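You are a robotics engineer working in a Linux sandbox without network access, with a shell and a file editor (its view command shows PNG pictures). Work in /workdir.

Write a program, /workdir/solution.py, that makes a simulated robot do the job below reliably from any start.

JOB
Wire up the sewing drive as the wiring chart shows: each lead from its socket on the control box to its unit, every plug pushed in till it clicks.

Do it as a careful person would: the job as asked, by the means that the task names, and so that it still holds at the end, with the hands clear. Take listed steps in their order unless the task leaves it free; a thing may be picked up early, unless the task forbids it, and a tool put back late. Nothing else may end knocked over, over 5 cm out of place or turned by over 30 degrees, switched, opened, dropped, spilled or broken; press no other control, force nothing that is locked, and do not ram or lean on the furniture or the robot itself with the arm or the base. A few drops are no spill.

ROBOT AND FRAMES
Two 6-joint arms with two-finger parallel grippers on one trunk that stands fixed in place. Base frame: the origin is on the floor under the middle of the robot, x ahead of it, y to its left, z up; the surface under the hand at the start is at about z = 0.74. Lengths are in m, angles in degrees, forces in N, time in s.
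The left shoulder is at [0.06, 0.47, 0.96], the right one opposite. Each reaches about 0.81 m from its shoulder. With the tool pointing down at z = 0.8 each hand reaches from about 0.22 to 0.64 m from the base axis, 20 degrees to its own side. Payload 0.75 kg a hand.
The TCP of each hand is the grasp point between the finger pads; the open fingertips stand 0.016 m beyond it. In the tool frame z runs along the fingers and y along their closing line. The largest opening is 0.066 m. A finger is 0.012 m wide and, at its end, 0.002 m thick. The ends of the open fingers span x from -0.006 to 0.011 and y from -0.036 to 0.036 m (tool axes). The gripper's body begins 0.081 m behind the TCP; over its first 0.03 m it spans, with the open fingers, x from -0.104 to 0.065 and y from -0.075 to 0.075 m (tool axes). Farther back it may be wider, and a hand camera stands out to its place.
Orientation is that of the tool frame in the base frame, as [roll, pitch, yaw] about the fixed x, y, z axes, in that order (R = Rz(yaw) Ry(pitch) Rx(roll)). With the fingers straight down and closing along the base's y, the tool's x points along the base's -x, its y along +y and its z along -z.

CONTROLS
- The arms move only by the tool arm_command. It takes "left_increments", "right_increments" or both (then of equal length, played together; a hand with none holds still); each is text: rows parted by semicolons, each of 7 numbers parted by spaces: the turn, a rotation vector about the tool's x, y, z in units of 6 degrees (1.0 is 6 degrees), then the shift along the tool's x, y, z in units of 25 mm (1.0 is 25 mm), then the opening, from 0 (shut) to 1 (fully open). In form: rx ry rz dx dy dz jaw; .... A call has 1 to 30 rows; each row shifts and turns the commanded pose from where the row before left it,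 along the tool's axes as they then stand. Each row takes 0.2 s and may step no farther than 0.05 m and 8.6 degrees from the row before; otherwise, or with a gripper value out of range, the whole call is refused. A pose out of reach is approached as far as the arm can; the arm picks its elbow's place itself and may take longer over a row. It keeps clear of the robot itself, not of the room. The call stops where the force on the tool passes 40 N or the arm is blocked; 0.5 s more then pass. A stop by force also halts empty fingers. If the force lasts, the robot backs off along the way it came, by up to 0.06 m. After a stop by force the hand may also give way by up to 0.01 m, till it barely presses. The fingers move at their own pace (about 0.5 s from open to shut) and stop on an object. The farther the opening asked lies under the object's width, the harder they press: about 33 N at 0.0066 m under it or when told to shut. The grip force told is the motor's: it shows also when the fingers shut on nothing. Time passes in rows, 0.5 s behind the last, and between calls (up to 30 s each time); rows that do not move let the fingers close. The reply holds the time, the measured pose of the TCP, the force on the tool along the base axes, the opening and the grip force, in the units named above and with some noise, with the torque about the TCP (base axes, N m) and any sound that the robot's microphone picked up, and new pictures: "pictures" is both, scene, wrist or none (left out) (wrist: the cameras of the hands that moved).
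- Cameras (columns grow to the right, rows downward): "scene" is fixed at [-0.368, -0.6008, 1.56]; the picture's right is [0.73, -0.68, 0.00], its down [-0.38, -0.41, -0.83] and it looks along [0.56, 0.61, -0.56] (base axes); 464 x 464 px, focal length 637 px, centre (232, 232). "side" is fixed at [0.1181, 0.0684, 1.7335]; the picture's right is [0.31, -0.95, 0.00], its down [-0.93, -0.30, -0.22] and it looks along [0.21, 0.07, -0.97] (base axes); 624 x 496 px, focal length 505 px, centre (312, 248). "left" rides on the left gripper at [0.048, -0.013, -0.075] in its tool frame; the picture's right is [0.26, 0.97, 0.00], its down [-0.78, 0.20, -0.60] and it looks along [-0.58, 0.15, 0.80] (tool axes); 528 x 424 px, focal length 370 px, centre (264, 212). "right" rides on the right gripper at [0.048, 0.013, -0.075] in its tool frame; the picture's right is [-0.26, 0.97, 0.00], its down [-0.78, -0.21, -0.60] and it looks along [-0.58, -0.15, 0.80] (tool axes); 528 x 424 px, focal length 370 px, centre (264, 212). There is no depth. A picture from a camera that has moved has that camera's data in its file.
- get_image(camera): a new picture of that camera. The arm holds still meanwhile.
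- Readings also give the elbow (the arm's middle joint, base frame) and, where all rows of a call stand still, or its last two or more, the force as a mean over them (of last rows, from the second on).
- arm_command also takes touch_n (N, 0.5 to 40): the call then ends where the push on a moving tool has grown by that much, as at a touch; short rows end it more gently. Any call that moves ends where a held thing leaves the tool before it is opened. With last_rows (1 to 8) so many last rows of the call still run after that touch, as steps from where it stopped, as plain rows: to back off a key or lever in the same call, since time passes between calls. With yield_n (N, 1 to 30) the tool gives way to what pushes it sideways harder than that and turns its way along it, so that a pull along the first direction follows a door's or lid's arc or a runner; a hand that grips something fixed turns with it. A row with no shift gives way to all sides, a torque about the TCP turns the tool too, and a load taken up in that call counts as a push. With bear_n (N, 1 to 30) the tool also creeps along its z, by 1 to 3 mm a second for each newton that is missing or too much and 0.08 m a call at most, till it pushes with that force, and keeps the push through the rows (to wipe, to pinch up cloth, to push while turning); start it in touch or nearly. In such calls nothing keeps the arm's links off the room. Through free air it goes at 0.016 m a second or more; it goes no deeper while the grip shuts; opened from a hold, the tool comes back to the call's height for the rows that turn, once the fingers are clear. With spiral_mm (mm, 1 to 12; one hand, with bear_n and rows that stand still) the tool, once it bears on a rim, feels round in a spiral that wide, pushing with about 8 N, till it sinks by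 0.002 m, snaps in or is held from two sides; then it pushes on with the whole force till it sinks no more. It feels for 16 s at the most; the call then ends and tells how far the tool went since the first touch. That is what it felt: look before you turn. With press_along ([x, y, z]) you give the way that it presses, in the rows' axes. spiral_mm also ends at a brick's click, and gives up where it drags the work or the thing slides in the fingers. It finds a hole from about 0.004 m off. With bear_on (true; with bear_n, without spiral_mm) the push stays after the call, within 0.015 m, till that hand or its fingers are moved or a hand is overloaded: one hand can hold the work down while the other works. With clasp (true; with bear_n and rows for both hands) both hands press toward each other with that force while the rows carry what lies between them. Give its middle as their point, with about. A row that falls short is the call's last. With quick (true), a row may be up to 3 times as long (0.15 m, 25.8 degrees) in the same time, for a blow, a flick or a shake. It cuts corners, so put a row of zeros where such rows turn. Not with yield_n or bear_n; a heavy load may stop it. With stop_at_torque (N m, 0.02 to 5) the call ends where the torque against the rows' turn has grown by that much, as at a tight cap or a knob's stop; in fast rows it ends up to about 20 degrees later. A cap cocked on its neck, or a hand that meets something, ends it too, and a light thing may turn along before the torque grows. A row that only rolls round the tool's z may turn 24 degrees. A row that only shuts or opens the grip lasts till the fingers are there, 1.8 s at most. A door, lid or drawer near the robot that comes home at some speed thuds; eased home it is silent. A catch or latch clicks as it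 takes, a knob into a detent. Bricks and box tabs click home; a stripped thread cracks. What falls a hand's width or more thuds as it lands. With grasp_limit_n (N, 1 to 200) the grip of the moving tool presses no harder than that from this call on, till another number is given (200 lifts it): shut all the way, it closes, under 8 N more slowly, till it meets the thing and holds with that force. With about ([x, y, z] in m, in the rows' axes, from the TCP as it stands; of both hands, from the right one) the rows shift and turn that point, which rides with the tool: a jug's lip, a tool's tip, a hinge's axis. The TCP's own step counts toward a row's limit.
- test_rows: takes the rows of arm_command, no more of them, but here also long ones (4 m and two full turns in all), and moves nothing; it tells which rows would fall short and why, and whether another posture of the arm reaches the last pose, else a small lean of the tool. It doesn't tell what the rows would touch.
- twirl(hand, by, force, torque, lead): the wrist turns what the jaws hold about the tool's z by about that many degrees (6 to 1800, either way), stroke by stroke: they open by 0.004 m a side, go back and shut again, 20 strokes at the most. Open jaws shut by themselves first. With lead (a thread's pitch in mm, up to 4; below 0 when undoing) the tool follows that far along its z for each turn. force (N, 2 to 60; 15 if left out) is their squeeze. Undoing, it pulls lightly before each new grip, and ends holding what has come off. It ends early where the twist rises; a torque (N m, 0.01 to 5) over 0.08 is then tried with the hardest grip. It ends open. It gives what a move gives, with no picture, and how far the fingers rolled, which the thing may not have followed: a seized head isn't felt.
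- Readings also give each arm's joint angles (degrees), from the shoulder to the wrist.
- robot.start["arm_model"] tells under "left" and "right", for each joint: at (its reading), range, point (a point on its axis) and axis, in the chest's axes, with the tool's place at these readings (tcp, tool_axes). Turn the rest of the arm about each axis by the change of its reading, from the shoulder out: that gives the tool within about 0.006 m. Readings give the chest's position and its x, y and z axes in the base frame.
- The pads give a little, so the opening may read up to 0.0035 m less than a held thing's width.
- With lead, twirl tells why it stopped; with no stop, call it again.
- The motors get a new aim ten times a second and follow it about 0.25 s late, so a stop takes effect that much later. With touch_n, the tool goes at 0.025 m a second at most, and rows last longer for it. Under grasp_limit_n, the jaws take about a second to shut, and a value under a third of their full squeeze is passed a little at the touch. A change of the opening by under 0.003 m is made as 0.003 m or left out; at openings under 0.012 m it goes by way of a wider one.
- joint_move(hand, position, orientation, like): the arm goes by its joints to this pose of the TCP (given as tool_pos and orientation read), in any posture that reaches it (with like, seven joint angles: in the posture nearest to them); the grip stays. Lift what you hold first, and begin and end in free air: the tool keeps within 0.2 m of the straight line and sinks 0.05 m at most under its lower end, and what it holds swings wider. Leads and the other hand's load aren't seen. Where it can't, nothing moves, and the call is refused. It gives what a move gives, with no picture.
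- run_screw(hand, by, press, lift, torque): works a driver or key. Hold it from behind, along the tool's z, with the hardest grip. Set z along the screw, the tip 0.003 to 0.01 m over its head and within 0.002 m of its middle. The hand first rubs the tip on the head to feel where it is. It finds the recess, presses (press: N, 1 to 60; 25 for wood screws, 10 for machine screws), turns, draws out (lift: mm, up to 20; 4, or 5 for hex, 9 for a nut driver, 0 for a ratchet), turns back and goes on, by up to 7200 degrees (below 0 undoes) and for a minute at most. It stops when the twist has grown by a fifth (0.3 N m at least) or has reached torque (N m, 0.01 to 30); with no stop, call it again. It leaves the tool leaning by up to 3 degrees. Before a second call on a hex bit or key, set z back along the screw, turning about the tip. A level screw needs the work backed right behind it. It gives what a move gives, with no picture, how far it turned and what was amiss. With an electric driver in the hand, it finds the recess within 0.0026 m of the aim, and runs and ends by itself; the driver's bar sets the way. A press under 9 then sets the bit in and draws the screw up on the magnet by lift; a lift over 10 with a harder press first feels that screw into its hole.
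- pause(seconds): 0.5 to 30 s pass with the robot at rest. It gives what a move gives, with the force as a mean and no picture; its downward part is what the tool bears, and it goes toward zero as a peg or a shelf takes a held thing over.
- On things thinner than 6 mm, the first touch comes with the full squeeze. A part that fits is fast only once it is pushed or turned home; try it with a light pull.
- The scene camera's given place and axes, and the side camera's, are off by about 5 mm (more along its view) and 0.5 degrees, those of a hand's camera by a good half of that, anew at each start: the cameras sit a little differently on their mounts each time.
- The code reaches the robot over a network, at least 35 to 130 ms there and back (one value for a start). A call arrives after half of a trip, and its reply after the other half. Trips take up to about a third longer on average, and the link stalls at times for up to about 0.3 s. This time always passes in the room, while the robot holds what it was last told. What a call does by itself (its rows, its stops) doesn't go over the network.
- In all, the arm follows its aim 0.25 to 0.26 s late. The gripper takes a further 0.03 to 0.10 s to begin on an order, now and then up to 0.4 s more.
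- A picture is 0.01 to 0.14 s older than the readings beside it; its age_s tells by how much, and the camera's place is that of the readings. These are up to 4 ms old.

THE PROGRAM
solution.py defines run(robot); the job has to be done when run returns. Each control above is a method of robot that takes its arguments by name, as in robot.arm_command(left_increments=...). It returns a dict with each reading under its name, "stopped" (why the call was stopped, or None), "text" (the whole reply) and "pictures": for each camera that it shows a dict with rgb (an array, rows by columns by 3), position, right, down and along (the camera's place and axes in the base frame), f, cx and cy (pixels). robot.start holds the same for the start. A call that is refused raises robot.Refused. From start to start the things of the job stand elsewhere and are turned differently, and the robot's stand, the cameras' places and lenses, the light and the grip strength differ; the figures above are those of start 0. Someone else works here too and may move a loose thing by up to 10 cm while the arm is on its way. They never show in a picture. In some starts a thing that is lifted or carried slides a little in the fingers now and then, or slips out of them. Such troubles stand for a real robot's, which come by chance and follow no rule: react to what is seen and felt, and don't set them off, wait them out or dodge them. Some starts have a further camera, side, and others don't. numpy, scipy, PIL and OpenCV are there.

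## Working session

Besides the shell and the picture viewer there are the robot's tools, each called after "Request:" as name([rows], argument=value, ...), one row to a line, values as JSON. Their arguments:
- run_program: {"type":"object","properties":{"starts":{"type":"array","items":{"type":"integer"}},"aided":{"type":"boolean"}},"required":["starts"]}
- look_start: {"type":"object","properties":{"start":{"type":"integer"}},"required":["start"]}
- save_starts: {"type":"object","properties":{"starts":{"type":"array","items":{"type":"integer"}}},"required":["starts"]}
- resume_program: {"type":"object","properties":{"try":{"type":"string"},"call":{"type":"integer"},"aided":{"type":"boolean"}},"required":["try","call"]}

Start 0 reads:
t: 0.0
left_tool_pos: [0.3347, 0.2511, 1.1081]
left_orientation: [179.3, -0.9, 179.9]
left_contact_force: [0.4, 0.4, 1.2]
left_wrist_torque: [0.03, 0.02, 0.06]
left_width: 0.0661
left_finger_force: 0.0
left_joint angles: [38.5, -0.1, 0.0, 80.9, 0.0, 100.3, 38.3]
left_elbow: [0.1058, 0.433, 1.26]
right_tool_pos: [0.3441, -0.0732, 0.9943]
right_orientation: [-178.8, -0.9, -179.6]
right_contact_force: [-1.1, -0.3, -0.5]
right_wrist_torque: [0.04, -0.02, -0.04]
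right_width: 0.0661
right_finger_force: 0.2
right_joint angles: [54.4, 28.0, 0.0, 62.6, 0.0, 90.9, 54.0]
right_elbow: [0.1719, -0.313, 1.197]
chest position: [-0.0, 0.0, 0.9599]
chest axes: [[1.0, 0.0, 0.0], [0.0, 1.0, 0.0], [0.0, 0.0, 1.0]]
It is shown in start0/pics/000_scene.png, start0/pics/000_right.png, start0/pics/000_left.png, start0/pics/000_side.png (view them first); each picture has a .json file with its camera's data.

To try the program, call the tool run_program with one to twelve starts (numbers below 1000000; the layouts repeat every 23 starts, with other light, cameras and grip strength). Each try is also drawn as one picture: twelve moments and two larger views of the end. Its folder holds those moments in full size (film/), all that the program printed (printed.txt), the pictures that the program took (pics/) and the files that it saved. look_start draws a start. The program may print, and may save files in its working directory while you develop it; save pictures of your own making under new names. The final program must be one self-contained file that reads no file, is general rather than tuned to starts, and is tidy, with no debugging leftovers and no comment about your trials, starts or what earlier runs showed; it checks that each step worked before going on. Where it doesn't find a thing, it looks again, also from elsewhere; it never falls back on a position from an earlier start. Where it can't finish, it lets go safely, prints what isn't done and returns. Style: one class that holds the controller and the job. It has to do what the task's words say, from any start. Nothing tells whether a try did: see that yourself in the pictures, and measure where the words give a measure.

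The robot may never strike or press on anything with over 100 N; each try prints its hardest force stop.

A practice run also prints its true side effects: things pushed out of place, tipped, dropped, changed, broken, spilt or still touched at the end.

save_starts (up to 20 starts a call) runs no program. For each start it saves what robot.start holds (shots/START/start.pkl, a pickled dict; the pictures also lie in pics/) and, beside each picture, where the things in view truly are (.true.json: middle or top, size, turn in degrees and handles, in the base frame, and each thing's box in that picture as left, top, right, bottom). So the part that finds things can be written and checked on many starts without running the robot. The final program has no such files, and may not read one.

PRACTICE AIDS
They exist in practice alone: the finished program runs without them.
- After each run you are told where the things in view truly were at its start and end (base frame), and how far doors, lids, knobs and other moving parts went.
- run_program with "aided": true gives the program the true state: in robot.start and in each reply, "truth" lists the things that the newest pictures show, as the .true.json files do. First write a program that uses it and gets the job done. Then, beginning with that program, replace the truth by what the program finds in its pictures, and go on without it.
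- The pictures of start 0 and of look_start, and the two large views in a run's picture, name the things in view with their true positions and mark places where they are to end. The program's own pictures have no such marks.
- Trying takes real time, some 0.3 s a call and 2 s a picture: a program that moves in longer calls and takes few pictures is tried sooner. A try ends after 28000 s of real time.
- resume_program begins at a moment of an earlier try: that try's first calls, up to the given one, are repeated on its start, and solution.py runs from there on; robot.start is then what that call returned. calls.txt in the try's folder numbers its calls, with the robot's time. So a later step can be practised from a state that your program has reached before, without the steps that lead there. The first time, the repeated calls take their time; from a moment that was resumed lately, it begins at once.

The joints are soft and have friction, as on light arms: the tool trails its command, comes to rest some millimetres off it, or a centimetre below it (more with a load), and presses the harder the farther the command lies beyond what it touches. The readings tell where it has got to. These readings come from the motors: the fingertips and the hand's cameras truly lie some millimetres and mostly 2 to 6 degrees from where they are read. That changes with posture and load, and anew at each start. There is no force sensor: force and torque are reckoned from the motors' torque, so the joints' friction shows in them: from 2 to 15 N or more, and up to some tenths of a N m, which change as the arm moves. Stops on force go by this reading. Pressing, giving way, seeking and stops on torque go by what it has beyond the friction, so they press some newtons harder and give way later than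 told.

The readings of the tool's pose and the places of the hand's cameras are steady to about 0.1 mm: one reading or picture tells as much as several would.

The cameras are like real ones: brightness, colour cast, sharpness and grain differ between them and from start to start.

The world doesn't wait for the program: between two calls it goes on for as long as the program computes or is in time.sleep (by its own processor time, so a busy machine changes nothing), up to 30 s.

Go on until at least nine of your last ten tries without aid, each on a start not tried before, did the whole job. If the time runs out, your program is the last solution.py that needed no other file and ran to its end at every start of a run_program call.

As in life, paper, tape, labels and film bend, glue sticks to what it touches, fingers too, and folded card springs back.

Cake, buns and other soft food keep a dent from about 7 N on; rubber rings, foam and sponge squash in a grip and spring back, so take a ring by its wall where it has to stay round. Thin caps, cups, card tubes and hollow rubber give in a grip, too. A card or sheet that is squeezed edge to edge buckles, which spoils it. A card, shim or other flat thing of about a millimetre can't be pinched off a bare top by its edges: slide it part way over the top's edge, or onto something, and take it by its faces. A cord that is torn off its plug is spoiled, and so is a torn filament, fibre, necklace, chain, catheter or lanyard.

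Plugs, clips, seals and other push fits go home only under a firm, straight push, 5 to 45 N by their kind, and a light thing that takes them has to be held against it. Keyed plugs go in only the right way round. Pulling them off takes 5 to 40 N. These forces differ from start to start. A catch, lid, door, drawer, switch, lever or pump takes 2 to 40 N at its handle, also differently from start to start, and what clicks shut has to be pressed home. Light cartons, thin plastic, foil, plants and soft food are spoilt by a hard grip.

```bash
cd /workdir; ls -laR . | head -50; cat start0/pics/*.json; nproc; free -g; python3 -c "import cv2, numpy, scipy; print(cv2.__version__, numpy.__version__, scipy.__version__)"
```

```text
.:
total 16
drwxr-xr-x  4 agent agent 4096 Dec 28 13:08 .
drwxr-xr-x 22 root  root  4096 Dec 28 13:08 ..
drwxr-xr-x  2 agent agent 4096 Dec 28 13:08 pics
drwxr-xr-x  3 agent agent 4096 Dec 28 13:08 start0

./pics:
total 8
drwxr-xr-x 2 agent agent 4096 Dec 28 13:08 .
drwxr-xr-x 4 agent agent 4096 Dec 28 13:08 ..

./start0:
total 12
drwxr-xr-x 3 agent agent 4096 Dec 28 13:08 .
drwxr-xr-x 4 agent agent 4096 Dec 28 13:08 ..
drwxr-xr-x 2 agent agent 4096 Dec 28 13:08 pics

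./start0/pics:
total 1524
drwxr-xr-x 2 agent agent   4096 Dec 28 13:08 .
drwxr-xr-x 3 agent agent   4096 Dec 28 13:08 ..
-rw-r--r-- 1 agent agent    195 Jan  1  1970 000_left.json
-rw-r--r-- 1 agent agent 370648 Jan  1  1970 000_left.png
-rw-r--r-- 1 agent agent    200 Jan  1  1970 000_right.json
-rw-r--r-- 1 agent agent 337723 Jan  1  1970 000_right.png
-rw-r--r-- 1 agent agent    196 Jan  1  1970 000_scene.json
-rw-r--r-- 1 agent agent 343724 Jan  1  1970 000_scene.png
-rw-r--r-- 1 agent agent    197 Jan  1  1970 000_side.json
-rw-r--r-- 1 agent agent 479210 Jan  1  1970 000_side.png
{"position": [0.288, 0.2365, 1.1841], "right": [-0.2537, 0.9672, 0.015], "down": [0.7851, 0.1968, 0.5872], "along": [0.565, 0.1607, -0.8093], "f": 369.6, "cx": 264.0, "cy": 212.0, "age_s": 0.047}{"position": [0.2973, -0.0594, 1.0693], "right": [0.2495, 0.9681, -0.0238], "down": [0.7856, -0.188, 0.5894], "along": [0.5662, -0.1657, -0.8074], "f": 369.6, "cx": 264.0, "cy": 212.0, "age_s": 0.052}{"position": [-0.368, -0.6008, 1.56], "right": [0.7316, -0.6817, 0.0], "down": [-0.383, -0.4111, -0.8272], "along": [0.5639, 0.6052, -0.5619], "f": 637.4, "cx": 232.0, "cy": 232.0, "age_s": 0.019}{"position": [0.1181, 0.0684, 1.7335], "right": [0.3052, -0.9523, 0.0], "down": [-0.9279, -0.2974, -0.2247], "along": [0.214, 0.0686, -0.9744], "f": 504.8, "cx": 312.0, "cy": 248.0, "age_s": 0.023}2
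               total        used        free      shared  buff/cache   available
Mem:               3           0           3           0           0           3
Swap:              0           0           0
4.12.0 2.3.5 1.16.1
```

View /workdir/start0/pics/000_scene.png

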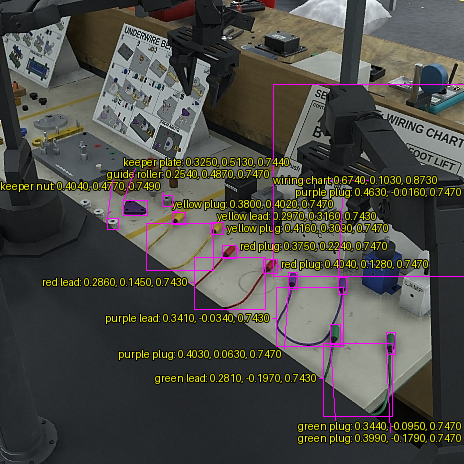

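View /workdir/start0/pics/000_right.png

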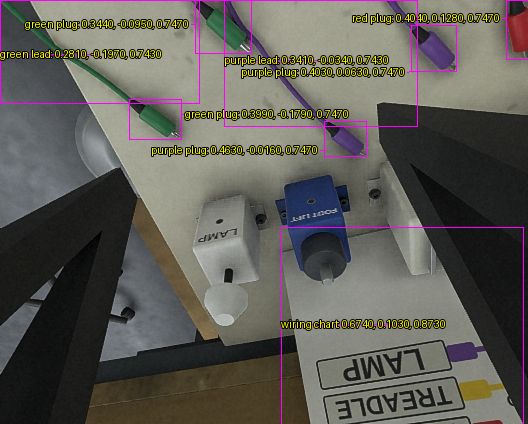

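View /workdir/start0/pics/000_left.png

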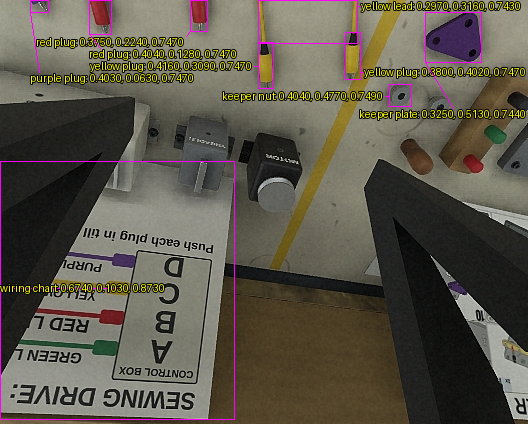

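View /workdir/start0/pics/000_side.png

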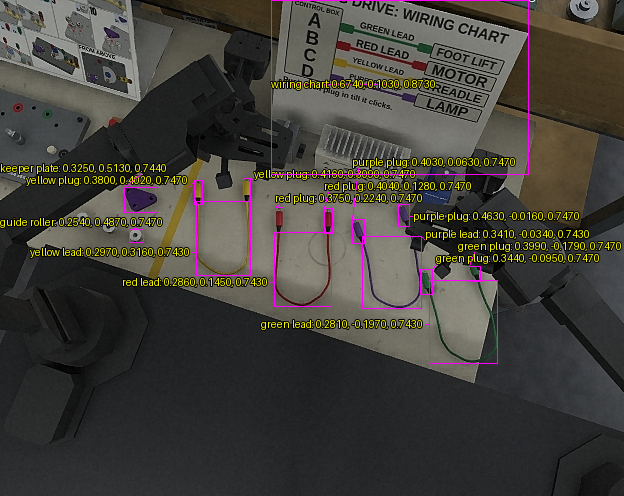

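Request:
save_starts(starts=[0,1,2,3,4,5,6,7,8,9,10,11,12,13,14,15,16,17,18,19])

```text
shots/0: start.pkl, pics/000_scene.true.json, pics/000_right.true.json, pics/000_left.true.json, pics/000_side.true.json
shots/1: start.pkl, pics/000_scene.true.json, pics/000_right.true.json, pics/000_left.true.json, pics/000_side.true.json
shots/2: start.pkl, pics/000_scene.true.json, pics/000_right.true.json, pics/000_left.true.json, pics/000_side.true.json
shots/3: start.pkl, pics/000_scene.true.json, pics/000_right.true.json, pics/000_left.true.json, pics/000_side.true.json
shots/4: start.pkl, pics/000_scene.true.json, pics/000_right.true.json, pics/000_left.true.json, pics/000_side.true.json
shots/5: start.pkl, pics/000_scene.true.json, pics/000_right.true.json, pics/000_left.true.json, pics/000_side.true.json
shots/6: start.pkl, pics/000_scene.true.json, pics/000_right.true.json, pics/000_left.true.json, pics/000_side.true.json
shots/7: start.pkl, pics/000_scene.true.json, pics/000_right.true.json, pics/000_left.true.json, pics/000_side.true.json
shots/8: start.pkl, pics/000_scene.true.json, pics/000_right.true.json, pics/000_left.true.json, pics/000_side.true.json
shots/9: start.pkl, pics/000_scene.true.json, pics/000_right.true.json, pics/000_left.true.json, pics/000_side.true.json
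shots/10: start.pkl, pics/000_scene.true.json, pics/000_right.true.json, pics/000_left.true.json, pics/000_side.true.json
shots/11: start.pkl, pics/000_scene.true.json, pics/000_right.true.json, pics/000_left.true.json, pics/000_side.true.json
shots/12: start.pkl, pics/000_scene.true.json, pics/000_right.true.json, pics/000_left.true.json, pics/000_side.true.json
shots/13: start.pkl, pics/000_scene.true.json, pics/000_right.true.json, pics/000_left.true.json, pics/000_side.true.json
shots/14: start.pkl, pics/000_scene.true.json, pics/000_right.true.json, pics/000_left.true.json, pics/000_side.true.json
shots/15: start.pkl, pics/000_scene.true.json, pics/000_right.true.json, pics/000_left.true.json, pics/000_side.true.json
shots/16: start.pkl, pics/000_scene.true.json, pics/000_right.true.json, pics/000_left.true.json, pics/000_side.true.json
shots/17: start.pkl, pics/000_scene.true.json, pics/000_right.true.json, pics/000_left.true.json, pics/000_side.true.json
shots/18: start.pkl, pics/000_scene.true.json, pics/000_right.true.json, pics/000_left.true.json, pics/000_side.true.json
shots/19: start.pkl, pics/000_scene.true.json, pics/000_right.true.json, pics/000_left.true.json, pics/000_side.true.json
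```

Request:
look_start(start=1)

```text
t: 0.0
left_tool_pos: [0.3161, 0.1602, 1.0572]
left_orientation: [179.0, -0.7, 179.8]
left_contact_force: [0.1, 0.4, -0.5]
left_wrist_torque: [-0.01, 0.01, -0.02]
left_width: 0.0661
left_finger_force: 0.1
left_joint angles: [50.4, 9.1, 0.0, 79.0, 0.0, 93.2, 50.2]
left_elbow: [0.1281, 0.3879, 1.247]
right_tool_pos: [0.2674, -0.1109, 1.0839]
right_orientation: [-178.9, -0.7, -179.8]
right_contact_force: [-0.4, 0.9, 0.2]
right_wrist_torque: [0.04, -0.01, 0.02]
right_width: 0.0661
right_finger_force: 0.0
right_joint angles: [60.0, 12.3, 0.0, 69.3, 0.1, 99.6, 59.8]
right_elbow: [0.121, -0.3639, 1.2401]
chest position: [0.0001, -0.0001, 0.9599]
chest axes: [[1.0, 0.0, 0.0], [0.0, 1.0, 0.0], [0.0, 0.0, 1.0]]
pictures: runs/002_start1/pics/000_scene.png, runs/002_start1/pics/000_right.png, runs/002_start1/pics/000_left.png, runs/002_start1/pics/000_side.png
```

```bash
cd /workdir; ls shots/0 shots/0/pics; cat shots/0/pics/000_side.true.json; echo; cat shots/0/pics/000_right.true.json; python3 -c "
import pickle
d=pickle.load(open('shots/0/start.pkl','rb'))
for k,v in d.items():
    if k!='pictures': print(k,repr(v))
print({k:{a:(b if a!='rgb' else b.shape) for a,b in v.items()} for k,v in d['pictures'].items()})
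"
```

```text
shots/0:
pics
start.pkl

shots/0/pics:
000_left.json
000_left.png
000_left.true.json
000_right.json
000_right.png
000_right.true.json
000_scene.json
000_scene.png
000_scene.true.json
000_side.json
000_side.png
000_side.true.json
{"time_s": 0.0, "things": [{"name": "red lead", "centre": [0.286, 0.145, 0.743], "corners": [[0.352, 0.217, 0.747], [0.23, 0.172, 0.742], [0.252, 0.097, 0.742], [0.381, 0.121, 0.747]], "top_z": 0.747, "box": [274, 232, 331, 306]}, {"name": "red plug", "centre": [0.375, 0.224, 0.747], "size": [0.015, 0.015, 0.052], "yaw": -73.0, "tilt": 90, "foot_top_z": [0.74, 0.755], "box": [275, 207, 283, 232]}, {"name": "red plug", "centre": [0.404, 0.128, 0.747], "size": [0.015, 0.015, 0.052], "yaw": -73.0, "tilt": 90, "foot_top_z": [0.74, 0.755], "box": [324, 208, 332, 233]}, {"name": "yellow lead", "centre": [0.297, 0.316, 0.743], "corners": [[0.358, 0.393, 0.747], [0.244, 0.342, 0.742], [0.259, 0.263, 0.742], [0.394, 0.3, 0.747]], "top_z": 0.747, "box": [196, 201, 250, 275]}, {"name": "yellow plug", "centre": [0.38, 0.402, 0.747], "size": [0.015, 0.015, 0.052], "yaw": -69.0, "tilt": 90, "foot_top_z": [0.74, 0.755], "box": [194, 180, 202, 204]}, {"name": "yellow plug", "centre": [0.416, 0.309, 0.747], "size": [0.015, 0.015, 0.052], "yaw": -69.0, "tilt": 90, "foot_top_z": [0.74, 0.755], "box": [243, 178, 250, 201]}, {"name": "green lead", "centre": [0.281, -0.197, 0.743], "corners": [[0.324, -0.108, 0.747], [0.224, -0.183, 0.742], [0.255, -0.256, 0.742], [0.379, -0.192, 0.747]], "top_z": 0.747, "box": [429, 280, 497, 363]}, {"name": "green plug", "centre": [0.344, -0.095, 0.747], "size": [0.015, 0.015, 0.052], "yaw": -57.0, "tilt": 90, "foot_top_z": [0.74, 0.755], "box": [420, 269, 432, 294]}, {"name": "green plug", "centre": [0.399, -0.179, 0.747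], "size": [0.015, 0.015, 0.052], "yaw": -57.0, "tilt": 90, "foot_top_z": [0.74, 0.755], "box": [469, 266, 480, 281]}, {"name": "purple lead", "centre": [0.341, -0.034, 0.743], "corners": [[0.384, 0.049, 0.747], [0.281, -0.014, 0.742], [0.31, -0.088, 0.742], [0.444, -0.031, 0.747]], "top_z": 0.747, "box": [362, 236, 421, 308]}, {"name": "purple plug", "centre": [0.403, 0.063, 0.747], "size": [0.015, 0.015, 0.052], "yaw": -53.0, "tilt": 90, "foot_top_z": [0.74, 0.755], "box": [352, 219, 364, 243]}, {"name": "purple plug", "centre": [0.463, -0.016, 0.747], "size": [0.015, 0.015, 0.052], "yaw": -53.0, "tilt": 90, "foot_top_z": [0.74, 0.755], "box": [398, 204, 409, 226]}, {"name": "wiring chart", "centre": [0.674, 0.103, 0.873], "size": [0.42, 0.183, 0.265], "yaw": -88.0, "tilt": 0, "foot_top_z": [0.74, 1.005], "box": [271, 0, 528, 174]}, {"name": "keeper nut", "centre": [0.404, 0.477, 0.749], "size": [0.024, 0.023, 0.018], "yaw": -90.0, "tilt": 0, "foot_top_z": [0.74, 0.758]}, {"name": "guide roller", "centre": [0.254, 0.487, 0.747], "size": [0.024, 0.023, 0.014], "yaw": -90.0, "tilt": 0, "foot_top_z": [0.74, 0.754], "box": [129, 229, 143, 242]}, {"name": "keeper plate", "centre": [0.325, 0.513, 0.744], "size": [0.07, 0.046, 0.008], "yaw": -90.0, "tilt": 0, "foot_top_z": [0.74, 0.748], "box": [124, 187, 157, 212]}]}
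{"time_s": 0.0, "things": [{"name": "red lead", "centre": [0.286, 0.145, 0.743], "corners": [[0.352, 0.217, 0.747], [0.23, 0.172, 0.742], [0.252, 0.097, 0.742], [0.381, 0.121, 0.747]], "top_z": 0.747}, {"name": "red plug", "centre": [0.375, 0.224, 0.747], "size": [0.015, 0.015, 0.052], "yaw": -73.0, "tilt": 90, "foot_top_z": [0.74, 0.755]}, {"name": "red plug", "centre": [0.404, 0.128, 0.747], "size": [0.015, 0.015, 0.052], "yaw": -73.0, "tilt": 90, "foot_top_z": [0.74, 0.755], "box": [506, 0, 528, 59]}, {"name": "yellow lead", "centre": [0.297, 0.316, 0.743], "corners": [[0.358, 0.393, 0.747], [0.244, 0.342, 0.742], [0.259, 0.263, 0.742], [0.394, 0.3, 0.747]], "top_z": 0.747}, {"name": "yellow plug", "centre": [0.38, 0.402, 0.747], "size": [0.015, 0.015, 0.052], "yaw": -69.0, "tilt": 90, "foot_top_z": [0.74, 0.755]}, {"name": "yellow plug", "centre": [0.416, 0.309, 0.747], "size": [0.015, 0.015, 0.052], "yaw": -69.0, "tilt": 90, "foot_top_z": [0.74, 0.755]}, {"name": "green lead", "centre": [0.281, -0.197, 0.743], "corners": [[0.324, -0.108, 0.747], [0.224, -0.183, 0.742], [0.255, -0.256, 0.742], [0.379, -0.192, 0.747]], "top_z": 0.747, "box": [0, 0, 199, 103]}, {"name": "green plug", "centre": [0.344, -0.095, 0.747], "size": [0.015, 0.015, 0.052], "yaw": -57.0, "tilt": 90, "foot_top_z": [0.74, 0.755], "box": [195, 0, 251, 53]}, {"name": "green plug", "centre": [0.399, -0.179, 0.747], "size": [0.015, 0.015, 0.052], "yaw": -57.0, "tilt": 90, "foot_top_z": [0.74, 0.755], "box": [129, 99, 181, 139]}, {"name": "purple lead", "centre": [0.341, -0.034, 0.743], "corners": [[0.384, 0.049, 0.747], [0.281, -0.014, 0.742], [0.31, -0.088, 0.742], [0.444, -0.031, 0.747]], "top_z": 0.747, "box": [224, 0, 417, 126]}, {"name": "purple plug", "centre": [0.403, 0.063, 0.747], "size": [0.015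, 0.015, 0.052], "yaw": -53.0, "tilt": 90, "foot_top_z": [0.74, 0.755], "box": [411, 25, 456, 71]}, {"name": "purple plug", "centre": [0.463, -0.016, 0.747], "size": [0.015, 0.015, 0.052], "yaw": -53.0, "tilt": 90, "foot_top_z": [0.74, 0.755], "box": [324, 121, 366, 156]}, {"name": "wiring chart", "centre": [0.674, 0.103, 0.873], "size": [0.42, 0.183, 0.265], "yaw": -88.0, "tilt": 0, "foot_top_z": [0.74, 1.005], "box": [281, 227, 523, 424]}, {"name": "keeper nut", "centre": [0.404, 0.477, 0.749], "size": [0.024, 0.023, 0.018], "yaw": -90.0, "tilt": 0, "foot_top_z": [0.74, 0.758]}, {"name": "guide roller", "centre": [0.254, 0.487, 0.747], "size": [0.024, 0.023, 0.014], "yaw": -90.0, "tilt": 0, "foot_top_z": [0.74, 0.754]}, {"name": "keeper plate", "centre": [0.325, 0.513, 0.744], "size": [0.07, 0.046, 0.008], "yaw": -90.0, "tilt": 0, "foot_top_z": [0.74, 0.748]}]}stopped None
text 't: 0.0\nleft_tool_pos: [0.3347, 0.2511, 1.1081]\nleft_orientation: [179.3, -0.9, 179.9]\nleft_contact_force: [0.4, 0.4, 1.2]\nleft_wrist_torque: [0.03, 0.02, 0.06]\nleft_width: 0.0661\nleft_finger_force: 0.0\nleft_joint angles: [38.5, -0.1, 0.0, 80.9, 0.0, 100.3, 38.3]\nleft_elbow: [0.1058, 0.433, 1.26]\nright_tool_pos: [0.3441, -0.0732, 0.9943]\nright_orientation: [-178.8, -0.9, -179.6]\nright_contact_force: [-1.1, -0.3, -0.5]\nright_wrist_torque: [0.04, -0.02, -0.04]\nright_width: 0.0661\nright_finger_force: 0.2\nright_joint angles: [54.4, 28.0, 0.0, 62.6, 0.0, 90.9, 54.0]\nright_elbow: [0.1719, -0.313, 1.197]\nchest position: [-0.0, 0.0, 0.9599]\nchest axes: [[1.0, 0.0, 0.0], [0.0, 1.0, 0.0], [0.0, 0.0, 1.0]]'
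t 0.0
left_tool_pos [0.3347, 0.2511, 1.1081]
left_orientation [179.3, -0.9, 179.9]
left_contact_force [0.4, 0.4, 1.2]
left_wrist_torque [0.03, 0.02, 0.06]
left_width 0.0661
left_finger_force 0.0
left_joint angles [38.5, -0.1, 0.0, 80.9, 0.0, 100.3, 38.3]
left_elbow [0.1058, 0.433, 1.26]
right_tool_pos [0.3441, -0.0732, 0.9943]
right_orientation [-178.8, -0.9, -179.6]
right_contact_force [-1.1, -0.3, -0.5]
right_wrist_torque [0.04, -0.02, -0.04]
right_width 0.0661
right_finger_force 0.2
right_joint angles [54.4, 28.0, 0.0, 62.6, 0.0, 90.9, 54.0]
right_elbow [0.1719, -0.313, 1.197]
chest position [-0.0, 0.0, 0.9599]
chest axes [[1.0, 0.0, 0.0], [0.0, 1.0, 0.0], [0.0, 0.0, 1.0]]
arm_model {'left': {'at': [38.51, -0.09, 0.0, 80.93, 0.04, 100.31, 38.32], 'range': [[-175.0, 175.0], [-104.0, 70.0], [0.0, 0.0], [2.0, 178.0], [-175.0, 175.0], [-105.0, 126.0], [-175.0, 175.0]], 'point': [[0.06, 0.47, -0.048], [0.06, 0.47, 0.0], [0.06, 0.47, 0.0], [0.1062, 0.4332, 0.3001], [0.2607, 0.3103, 0.3319], [0.338, 0.2488, 0.3479], [0.3363, 0.2501, 0.2431]], 'axis': [[0.0, 0.0, -1.0], [0.6227, 0.7825, 0.0], [0.0, 0.0, 0.0], [0.6227, 0.7825, 0.0], [-0.7725, 0.6147, -0.1592], [0.6228, 0.7824, -0.0006], [0.0161, -0.012, 0.9998]], 'slides': [False, False, False, False, False, False, False], 'tcp': [0.3348, 0.2512, 0.1482], 'tool_axes': [[-0.9999, 0.0025, 0.0153], [0.0027, 0.9999, 0.012], [-0.0153, 0.012, -0.9998]]}, 'right': {'at': [54.4, 27.95, 0.0, 62.61, 0.05, 90.9, 53.98], 'range': [[-175.0, 175.0], [-104.0, 70.0], [0.0, 0.0], [2.0, 178.0], [-175.0, 175.0], [-105.0, 126.0], [-175.0, 175.0]], 'point': [[0.06, -0.47, -0.0481], [0.06, -0.47, 0.0], [0.06, -0.47, 0.0], [0.1725, -0.3129, 0.2371], [0.2889, -0.1503, 0.2351], [0.3471, -0.069, 0.2342], [0.3455, -0.0711, 0.1294]], 'axis': [[0.0, 0.0,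 1.0], [-0.8131, 0.5822, 0.0], [0.0, 0.0, 0.0], [-0.8131, 0.5822, 0.0], [0.5822, 0.813, -0.0098], [-0.8131, 0.5822, 0.0008], [-0.0155, -0.0203, -0.9997]], 'slides': [False, False, False, False, False, False, False], 'tcp': [0.3441, -0.0731, 0.0345], 'tool_axes': [[-0.9999, -0.0063, 0.0149], [-0.0066, 0.9998, -0.0202], [-0.0147, -0.0203, -0.9997]]}}
{'scene': {'position': array([-0.368 , -0.6008,  1.56  ]), 'right': array([ 0.7316, -0.6817,  0.    ]), 'down': array([-0.383 , -0.4111, -0.8272]), 'along': array([ 0.5639,  0.6052, -0.5619]), 'f': 637.4, 'cx': 232.0, 'cy': 232.0, 'age_s': 0.019, 'rgb': (464, 464, 3)}, 'right': {'position': array([ 0.2973, -0.0594,  1.0693]), 'right': array([ 0.2495,  0.9681, -0.0238]), 'down': array([ 0.7856, -0.188 ,  0.5894]), 'along': array([ 0.5662, -0.1657, -0.8074]), 'f': 369.6, 'cx': 264.0, 'cy': 212.0, 'age_s': 0.052, 'rgb': (424, 528, 3)}, 'left': {'position': array([0.288 , 0.2365, 1.1841]), 'right': array([-0.2537,  0.9672,  0.015 ]), 'down': array([0.7851, 0.1968, 0.5872]), 'along': array([ 0.565 ,  0.1607, -0.8093]), 'f': 369.6, 'cx': 264.0, 'cy': 212.0, 'age_s': 0.047, 'rgb': (424, 528, 3)}, 'side': {'position': array([0.1181, 0.0684, 1.7335]), 'right': array([ 0.3052, -0.9523,  0.    ]), 'down': array([-0.9279, -0.2974, -0.2247]), 'along': array([ 0.214 ,  0.0686, -0.9744]), 'f': 504.8, 'cx': 312.0, 'cy': 248.0, 'age_s': 0.023, 'rgb': (496, 624, 3)}}
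```

Request:
save_starts(starts=[20,21,22,23,24,25,26,27,28,29,30,31,32,33,34,35,36,37,38,39])

```text
shots/20: start.pkl, pics/000_scene.true.json, pics/000_right.true.json, pics/000_left.true.json, pics/000_side.true.json
shots/21: start.pkl, pics/000_scene.true.json, pics/000_right.true.json, pics/000_left.true.json, pics/000_side.true.json
shots/22: start.pkl, pics/000_scene.true.json, pics/000_right.true.json, pics/000_left.true.json, pics/000_side.true.json
shots/23: start.pkl, pics/000_scene.true.json, pics/000_right.true.json, pics/000_left.true.json, pics/000_side.true.json
shots/24: start.pkl, pics/000_scene.true.json, pics/000_right.true.json, pics/000_left.true.json, pics/000_side.true.json
shots/25: start.pkl, pics/000_scene.true.json, pics/000_right.true.json, pics/000_left.true.json, pics/000_side.true.json
shots/26: start.pkl, pics/000_scene.true.json, pics/000_right.true.json, pics/000_left.true.json, pics/000_side.true.json
shots/27: start.pkl, pics/000_scene.true.json, pics/000_right.true.json, pics/000_left.true.json, pics/000_side.true.json
shots/28: start.pkl, pics/000_scene.true.json, pics/000_right.true.json, pics/000_left.true.json, pics/000_side.true.json
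shots/29: start.pkl, pics/000_scene.true.json, pics/000_right.true.json, pics/000_left.true.json, pics/000_side.true.json
shots/30: start.pkl, pics/000_scene.true.json, pics/000_right.true.json, pics/000_left.true.json, pics/000_side.true.json
shots/31: start.pkl, pics/000_scene.true.json, pics/000_right.true.json, pics/000_left.true.json, pics/000_side.true.json
shots/32: start.pkl, pics/000_scene.true.json, pics/000_right.true.json, pics/000_left.true.json, pics/000_side.true.json
shots/33: start.pkl, pics/000_scene.true.json, pics/000_right.true.json, pics/000_left.true.json, pics/000_side.true.json
shots/34: start.pkl, pics/000_scene.true.json, pics/000_right.true.json, pics/000_left.true.json, pics/000_side.true.json
shots/35: start.pkl, pics/000_scene.true.json, pics/000_right.true.json, pics/000_left.true.json, pics/000_side.true.json
shots/36: start.pkl, pics/000_scene.true.json, pics/000_right.true.json, pics/000_left.true.json, pics/000_side.true.json
shots/37: start.pkl, pics/000_scene.true.json, pics/000_right.true.json, pics/000_left.true.json, pics/000_side.true.json
shots/38: start.pkl, pics/000_scene.true.json, pics/000_right.true.json, pics/000_left.true.json, pics/000_side.true.json
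shots/39: start.pkl, pics/000_scene.true.json, pics/000_right.true.json, pics/000_left.true.json, pics/000_side.true.json
```

```bash
cd /workdir; mkdir -p dev v; cat > dev/mont.py <<'E'
import pickle,sys,numpy as np,cv2
def load(s): return pickle.load(open(f'/workdir/shots/{s}/start.pkl','rb'))
def mont(ims,cols,path,scale=1):
    h=max(i.shape[0] for i in ims);w=max(i.shape[1] for i in ims)
    rows=(len(ims)+cols-1)//cols
    M=np.zeros((rows*h,cols*w,3),np.uint8)
    for k,i in enumerate(ims):
        M[k//cols*h:k//cols*h+i.shape[0],k%cols*w:k%cols*w+i.shape[1]]=i
    if scale!=1: M=cv2.resize(M,None,fx=scale,fy=scale,interpolation=cv2.INTER_CUBIC if scale>1 else cv2.INTER_AREA)
    cv2.imwrite(path,M[...,::-1])
E
cd dev; python3 -c "
from mont import *
for s in range(40):
    d=load(s); print(s,list(d['pictures']),[ (round(v['f']),v['rgb'].shape[:2]) for v in d['pictures'].values()], d['left_tool_pos'],d['right_tool_pos'], d['chest position'])
mont([load(s)['pictures']['side']['rgb'] for s in range(0,6) if 'side' in load(s)['pictures']],3,'../v/a.png')
mont([load(s)['pictures']['scene']['rgb'] for s in range(0,12)],4,'../v/b.png')
"
```

```text
0 ['scene', 'right', 'left', 'side'] [(637, (464, 464)), (370, (424, 528)), (370, (424, 528)), (505, (496, 624))] [0.3347, 0.2511, 1.1081] [0.3441, -0.0732, 0.9943] [-0.0, 0.0, 0.9599]
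1 ['scene', 'right', 'left', 'side'] [(525, (464, 464)), (370, (424, 528)), (370, (424, 528)), (496, (496, 624))] [0.3161, 0.1602, 1.0572] [0.2674, -0.1109, 1.0839] [0.0001, -0.0001, 0.9599]
2 ['scene', 'right', 'left', 'side'] [(548, (464, 464)), (370, (424, 528)), (370, (424, 528)), (497, (496, 624))] [0.3457, 0.0725, 0.9953] [0.312, -0.1675, 1.0772] [0.0001, 0.0, 0.96]
3 ['scene', 'right', 'left', 'side'] [(181, (464, 464)), (370, (424, 528)), (370, (424, 528)), (618, (496, 624))] [0.3349, 0.1129, 0.9954] [0.2677, -0.1102, 1.072] [0.0001, -0.0, 0.9599]
4 ['scene', 'right', 'left', 'side'] [(520, (464, 464)), (370, (424, 528)), (370, (424, 528)), (681, (496, 624))] [0.318, 0.2726, 1.1206] [0.2845, -0.0427, 1.0665] [-0.0001, -0.0001, 0.9599]
5 ['scene', 'right', 'left', 'side'] [(596, (464, 464)), (370, (424, 528)), (370, (424, 528)), (681, (496, 624))] [0.2634, 0.1215, 1.086] [0.3216, -0.1456, 1.0323] [-0.0, 0.0002, 0.9601]
6 ['scene', 'right', 'left', 'side'] [(513, (464, 464)), (370, (424, 528)), (370, (424, 528)), (454, (496, 624))] [0.2798, 0.0713, 1.0522] [0.3413, -0.2409, 1.0654] [0.0, -0.0, 0.9602]
7 ['scene', 'right', 'left', 'side'] [(533, (464, 464)), (370, (424, 528)), (370, (424, 528)), (681, (496, 624))] [0.3766, 0.1809, 0.9965] [0.3787, -0.1754, 0.9963] [-0.0, -0.0001, 0.9601]
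8 ['scene', 'right', 'left', 'side'] [(462, (464, 464)), (370, (424, 528)), (370, (424, 528)), (681, (496, 624))] [0.4031, 0.2932, 1.0374] [0.3448, -0.0684, 0.9949] [0.0, 0.0002, 0.96]
9 ['scene', 'right', 'left', 'side'] [(496, (464, 464)), (370, (424, 528)), (370, (424, 528)), (522, (496, 624))] [0.3418, 0.2415, 1.0902] [0.2749, -0.0888, 1.0684] [-0.0, -0.0001, 0.9599]
10 ['scene', 'right', 'left', 'side'] [(637, (464, 464)), (370, (424, 528)), (370, (424, 528)), (681, (496, 624))] [0.3297, 0.128, 0.9959] [0.4035, -0.282, 1.0618] [-0.0001, 0.0001, 0.9601]
11 ['scene', 'right', 'left', 'side'] [(637, (464, 464)), (370, (424, 528)), (370, (424, 528)), (482, (496, 624))] [0.2846, 0.0502, 1.0432] [0.3971, -0.3846, 1.0565] [0.0001, -0.0001, 0.96]
12 ['scene', 'right', 'left', 'side'] [(512, (464, 464)), (370, (424, 528)), (370, (424, 528)), (507, (496, 624))] [0.3168, 0.1581, 1.0367] [0.3386, -0.0969, 0.9952] [0.0001, 0.0001, 0.9601]
13 ['scene', 'right', 'left', 'side'] [(637, (464, 464)), (370, (424, 528)), (370, (424, 528)), (592, (496, 624))] [0.2886, 0.0156, 1.0402] [0.4476, -0.3734, 1.0287] [0.0, -0.0, 0.9601]
14 ['scene', 'right', 'left', 'side'] [(503, (464, 464)), (370, (424, 528)), (370, (424, 528)), (462, (496, 624))] [0.3566, 0.2188, 1.0248] [0.3349, -0.1096, 0.9961] [-0.0001, -0.0001, 0.9599]
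15 ['scene', 'right', 'left', 'side'] [(516, (464, 464)), (370, (424, 528)), (370, (424, 528)), (500, (496, 624))] [0.2833, 0.06, 1.0715] [0.3164, -0.1583, 1.0843] [0.0001, -0.0001, 0.9598]
16 ['scene', 'right', 'left', 'side'] [(530, (464, 464)), (370, (424, 528)), (370, (424, 528)), (681, (496, 624))] [0.3698, 0.1937, 0.9964] [0.2798, -0.0686, 1.0511] [-0.0001, 0.0, 0.9603]
17 ['scene', 'right', 'left', 'side'] [(222, (464, 464)), (370, (424, 528)), (370, (424, 528)), (673, (496, 624))] [0.3348, 0.2516, 1.0593] [0.3324, -0.1173, 1.0257] [0.0001, 0.0, 0.9599]
18 ['scene', 'right', 'left', 'side'] [(637, (464, 464)), (370, (424, 528)), (370, (424, 528)), (506, (496, 624))] [0.3536, 0.301, 1.0523] [0.3503, -0.0227, 0.9941] [0.0002, -0.0001, 0.9599]
19 ['scene', 'right', 'left', 'side'] [(508, (464, 464)), (370, (424, 528)), (370, (424, 528)), (502, (496, 624))] [0.3475, 0.0584, 0.9945] [0.3333, -0.2529, 1.1017] [0.0, 0.0002, 0.9601]
20 ['scene', 'right', 'left', 'side'] [(637, (464, 464)), (370, (424, 528)), (370, (424, 528)), (480, (496, 624))] [0.3504, 0.3119, 1.0922] [0.3477, -0.0562, 1.0318] [0.0, -0.0001, 0.96]
21 ['scene', 'right', 'left', 'side'] [(442, (464, 464)), (370, (424, 528)), (370, (424, 528)), (681, (496, 624))] [0.4246, 0.344, 1.042] [0.3481, -0.0484, 0.9944] [0.0002, 0.0001, 0.96]
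22 ['scene', 'right', 'left', 'side'] [(532, (464, 464)), (370, (424, 528)), (370, (424, 528)), (496, (496, 624))] [0.396, 0.306, 1.0606] [0.3476, -0.0549, 0.9946] [-0.0, -0.0001, 0.9599]
23 ['scene', 'right', 'left', 'side'] [(444, (464, 464)), (370, (424, 528)), (370, (424, 528)), (681, (496, 624))] [0.4306, 0.3871, 1.0353] [0.3474, -0.0561, 1.0162] [-0.0, 0.0, 0.96]
24 ['scene', 'right', 'left', 'side'] [(499, (464, 464)), (370, (424, 528)), (370, (424, 528)), (516, (496, 624))] [0.3298, 0.1275, 0.9962] [0.2681, -0.1088, 1.0763] [-0.0002, 0.0001, 0.96]
25 ['scene', 'right', 'left', 'side'] [(637, (464, 464)), (370, (424, 528)), (370, (424, 528)), (681, (496, 624))] [0.3362, 0.1101, 1.0365] [0.3075, -0.1752, 1.079] [0.0001, -0.0002, 0.96]
26 ['scene', 'right', 'left', 'side'] [(189, (464, 464)), (370, (424, 528)), (370, (424, 528)), (681, (496, 624))] [0.3239, 0.1429, 0.9958] [0.3351, -0.11, 0.9954] [0.0001, -0.0001, 0.9599]
27 ['scene', 'right', 'left', 'side'] [(512, (464, 464)), (370, (424, 528)), (370, (424, 528)), (681, (496, 624))] [0.3869, 0.3428, 1.0287] [0.3482, -0.0482, 0.9946] [0.0, -0.0, 0.96]
28 ['scene', 'right', 'left', 'side'] [(464, (464, 464)), (370, (424, 528)), (370, (424, 528)), (454, (496, 624))] [0.3211, 0.1486, 1.0513] [0.3355, -0.1079, 1.0185] [0.0, -0.0001, 0.96]
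29 ['scene', 'right', 'left', 'side'] [(523, (464, 464)), (370, (424, 528)), (370, (424, 528)), (570, (496, 624))] [0.2776, 0.0797, 1.0571] [0.2999, -0.1875, 1.0986] [-0.0, 0.0001, 0.9601]
30 ['scene', 'right', 'left', 'side'] [(637, (464, 464)), (370, (424, 528)), (370, (424, 528)), (486, (496, 624))] [0.3199, 0.1517, 1.0381] [0.3334, -0.1152, 0.9959] [-0.0001, 0.0001, 0.96]
31 ['scene', 'right', 'left', 'side'] [(637, (464, 464)), (370, (424, 528)), (370, (424, 528)), (443, (496, 624))] [0.3376, 0.3036, 1.0649] [0.3475, -0.0523, 0.9945] [0.0001, -0.0, 0.96]
32 ['scene', 'right', 'left', 'side'] [(484, (464, 464)), (370, (424, 528)), (370, (424, 528)), (528, (496, 624))] [0.2607, 0.1265, 1.0799] [0.3438, -0.0761, 1.0267] [-0.0001, -0.0, 0.96]
33 ['scene', 'right', 'left', 'side'] [(541, (464, 464)), (370, (424, 528)), (370, (424, 528)), (681, (496, 624))] [0.3303, 0.1264, 0.9959] [0.3735, -0.2402, 1.0567] [0.0, -0.0, 0.9598]
34 ['scene', 'right', 'left', 'side'] [(514, (464, 464)), (370, (424, 528)), (370, (424, 528)), (508, (496, 624))] [0.3447, 0.0759, 0.9956] [0.2946, -0.197, 1.127] [-0.0001, -0.0001, 0.96]
35 ['scene', 'right', 'left', 'side'] [(543, (464, 464)), (370, (424, 528)), (370, (424, 528)), (681, (496, 624))] [0.3684, 0.1976, 1.0273] [0.3325, -0.1172, 1.0315] [-0.0001, 0.0002, 0.9599]
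36 ['scene', 'right', 'left', 'side'] [(637, (464, 464)), (370, (424, 528)), (370, (424, 528)), (535, (496, 624))] [0.2889, 0.0109, 1.0514] [0.384, -0.3543, 1.0602] [0.0, 0.0, 0.96]
37 ['scene', 'right', 'left', 'side'] [(637, (464, 464)), (370, (424, 528)), (370, (424, 528)), (491, (496, 624))] [0.3534, 0.2246, 1.0771] [0.2787, -0.0732, 1.0666] [0.0, -0.0001, 0.9597]
38 ['scene', 'right', 'left', 'side'] [(637, (464, 464)), (370, (424, 528)), (370, (424, 528)), (681, (496, 624))] [0.3459, 0.071, 1.0181] [0.3544, -0.2215, 1.0673] [-0.0001, -0.0002, 0.9599]
39 ['scene', 'right', 'left', 'side'] [(465, (464, 464)), (370, (424, 528)), (370, (424, 528)), (681, (496, 624))] [0.3383, 0.2462, 1.0788] [0.3451, -0.0654, 0.9944] [-0.0002, -0.0002, 0.9599]
```

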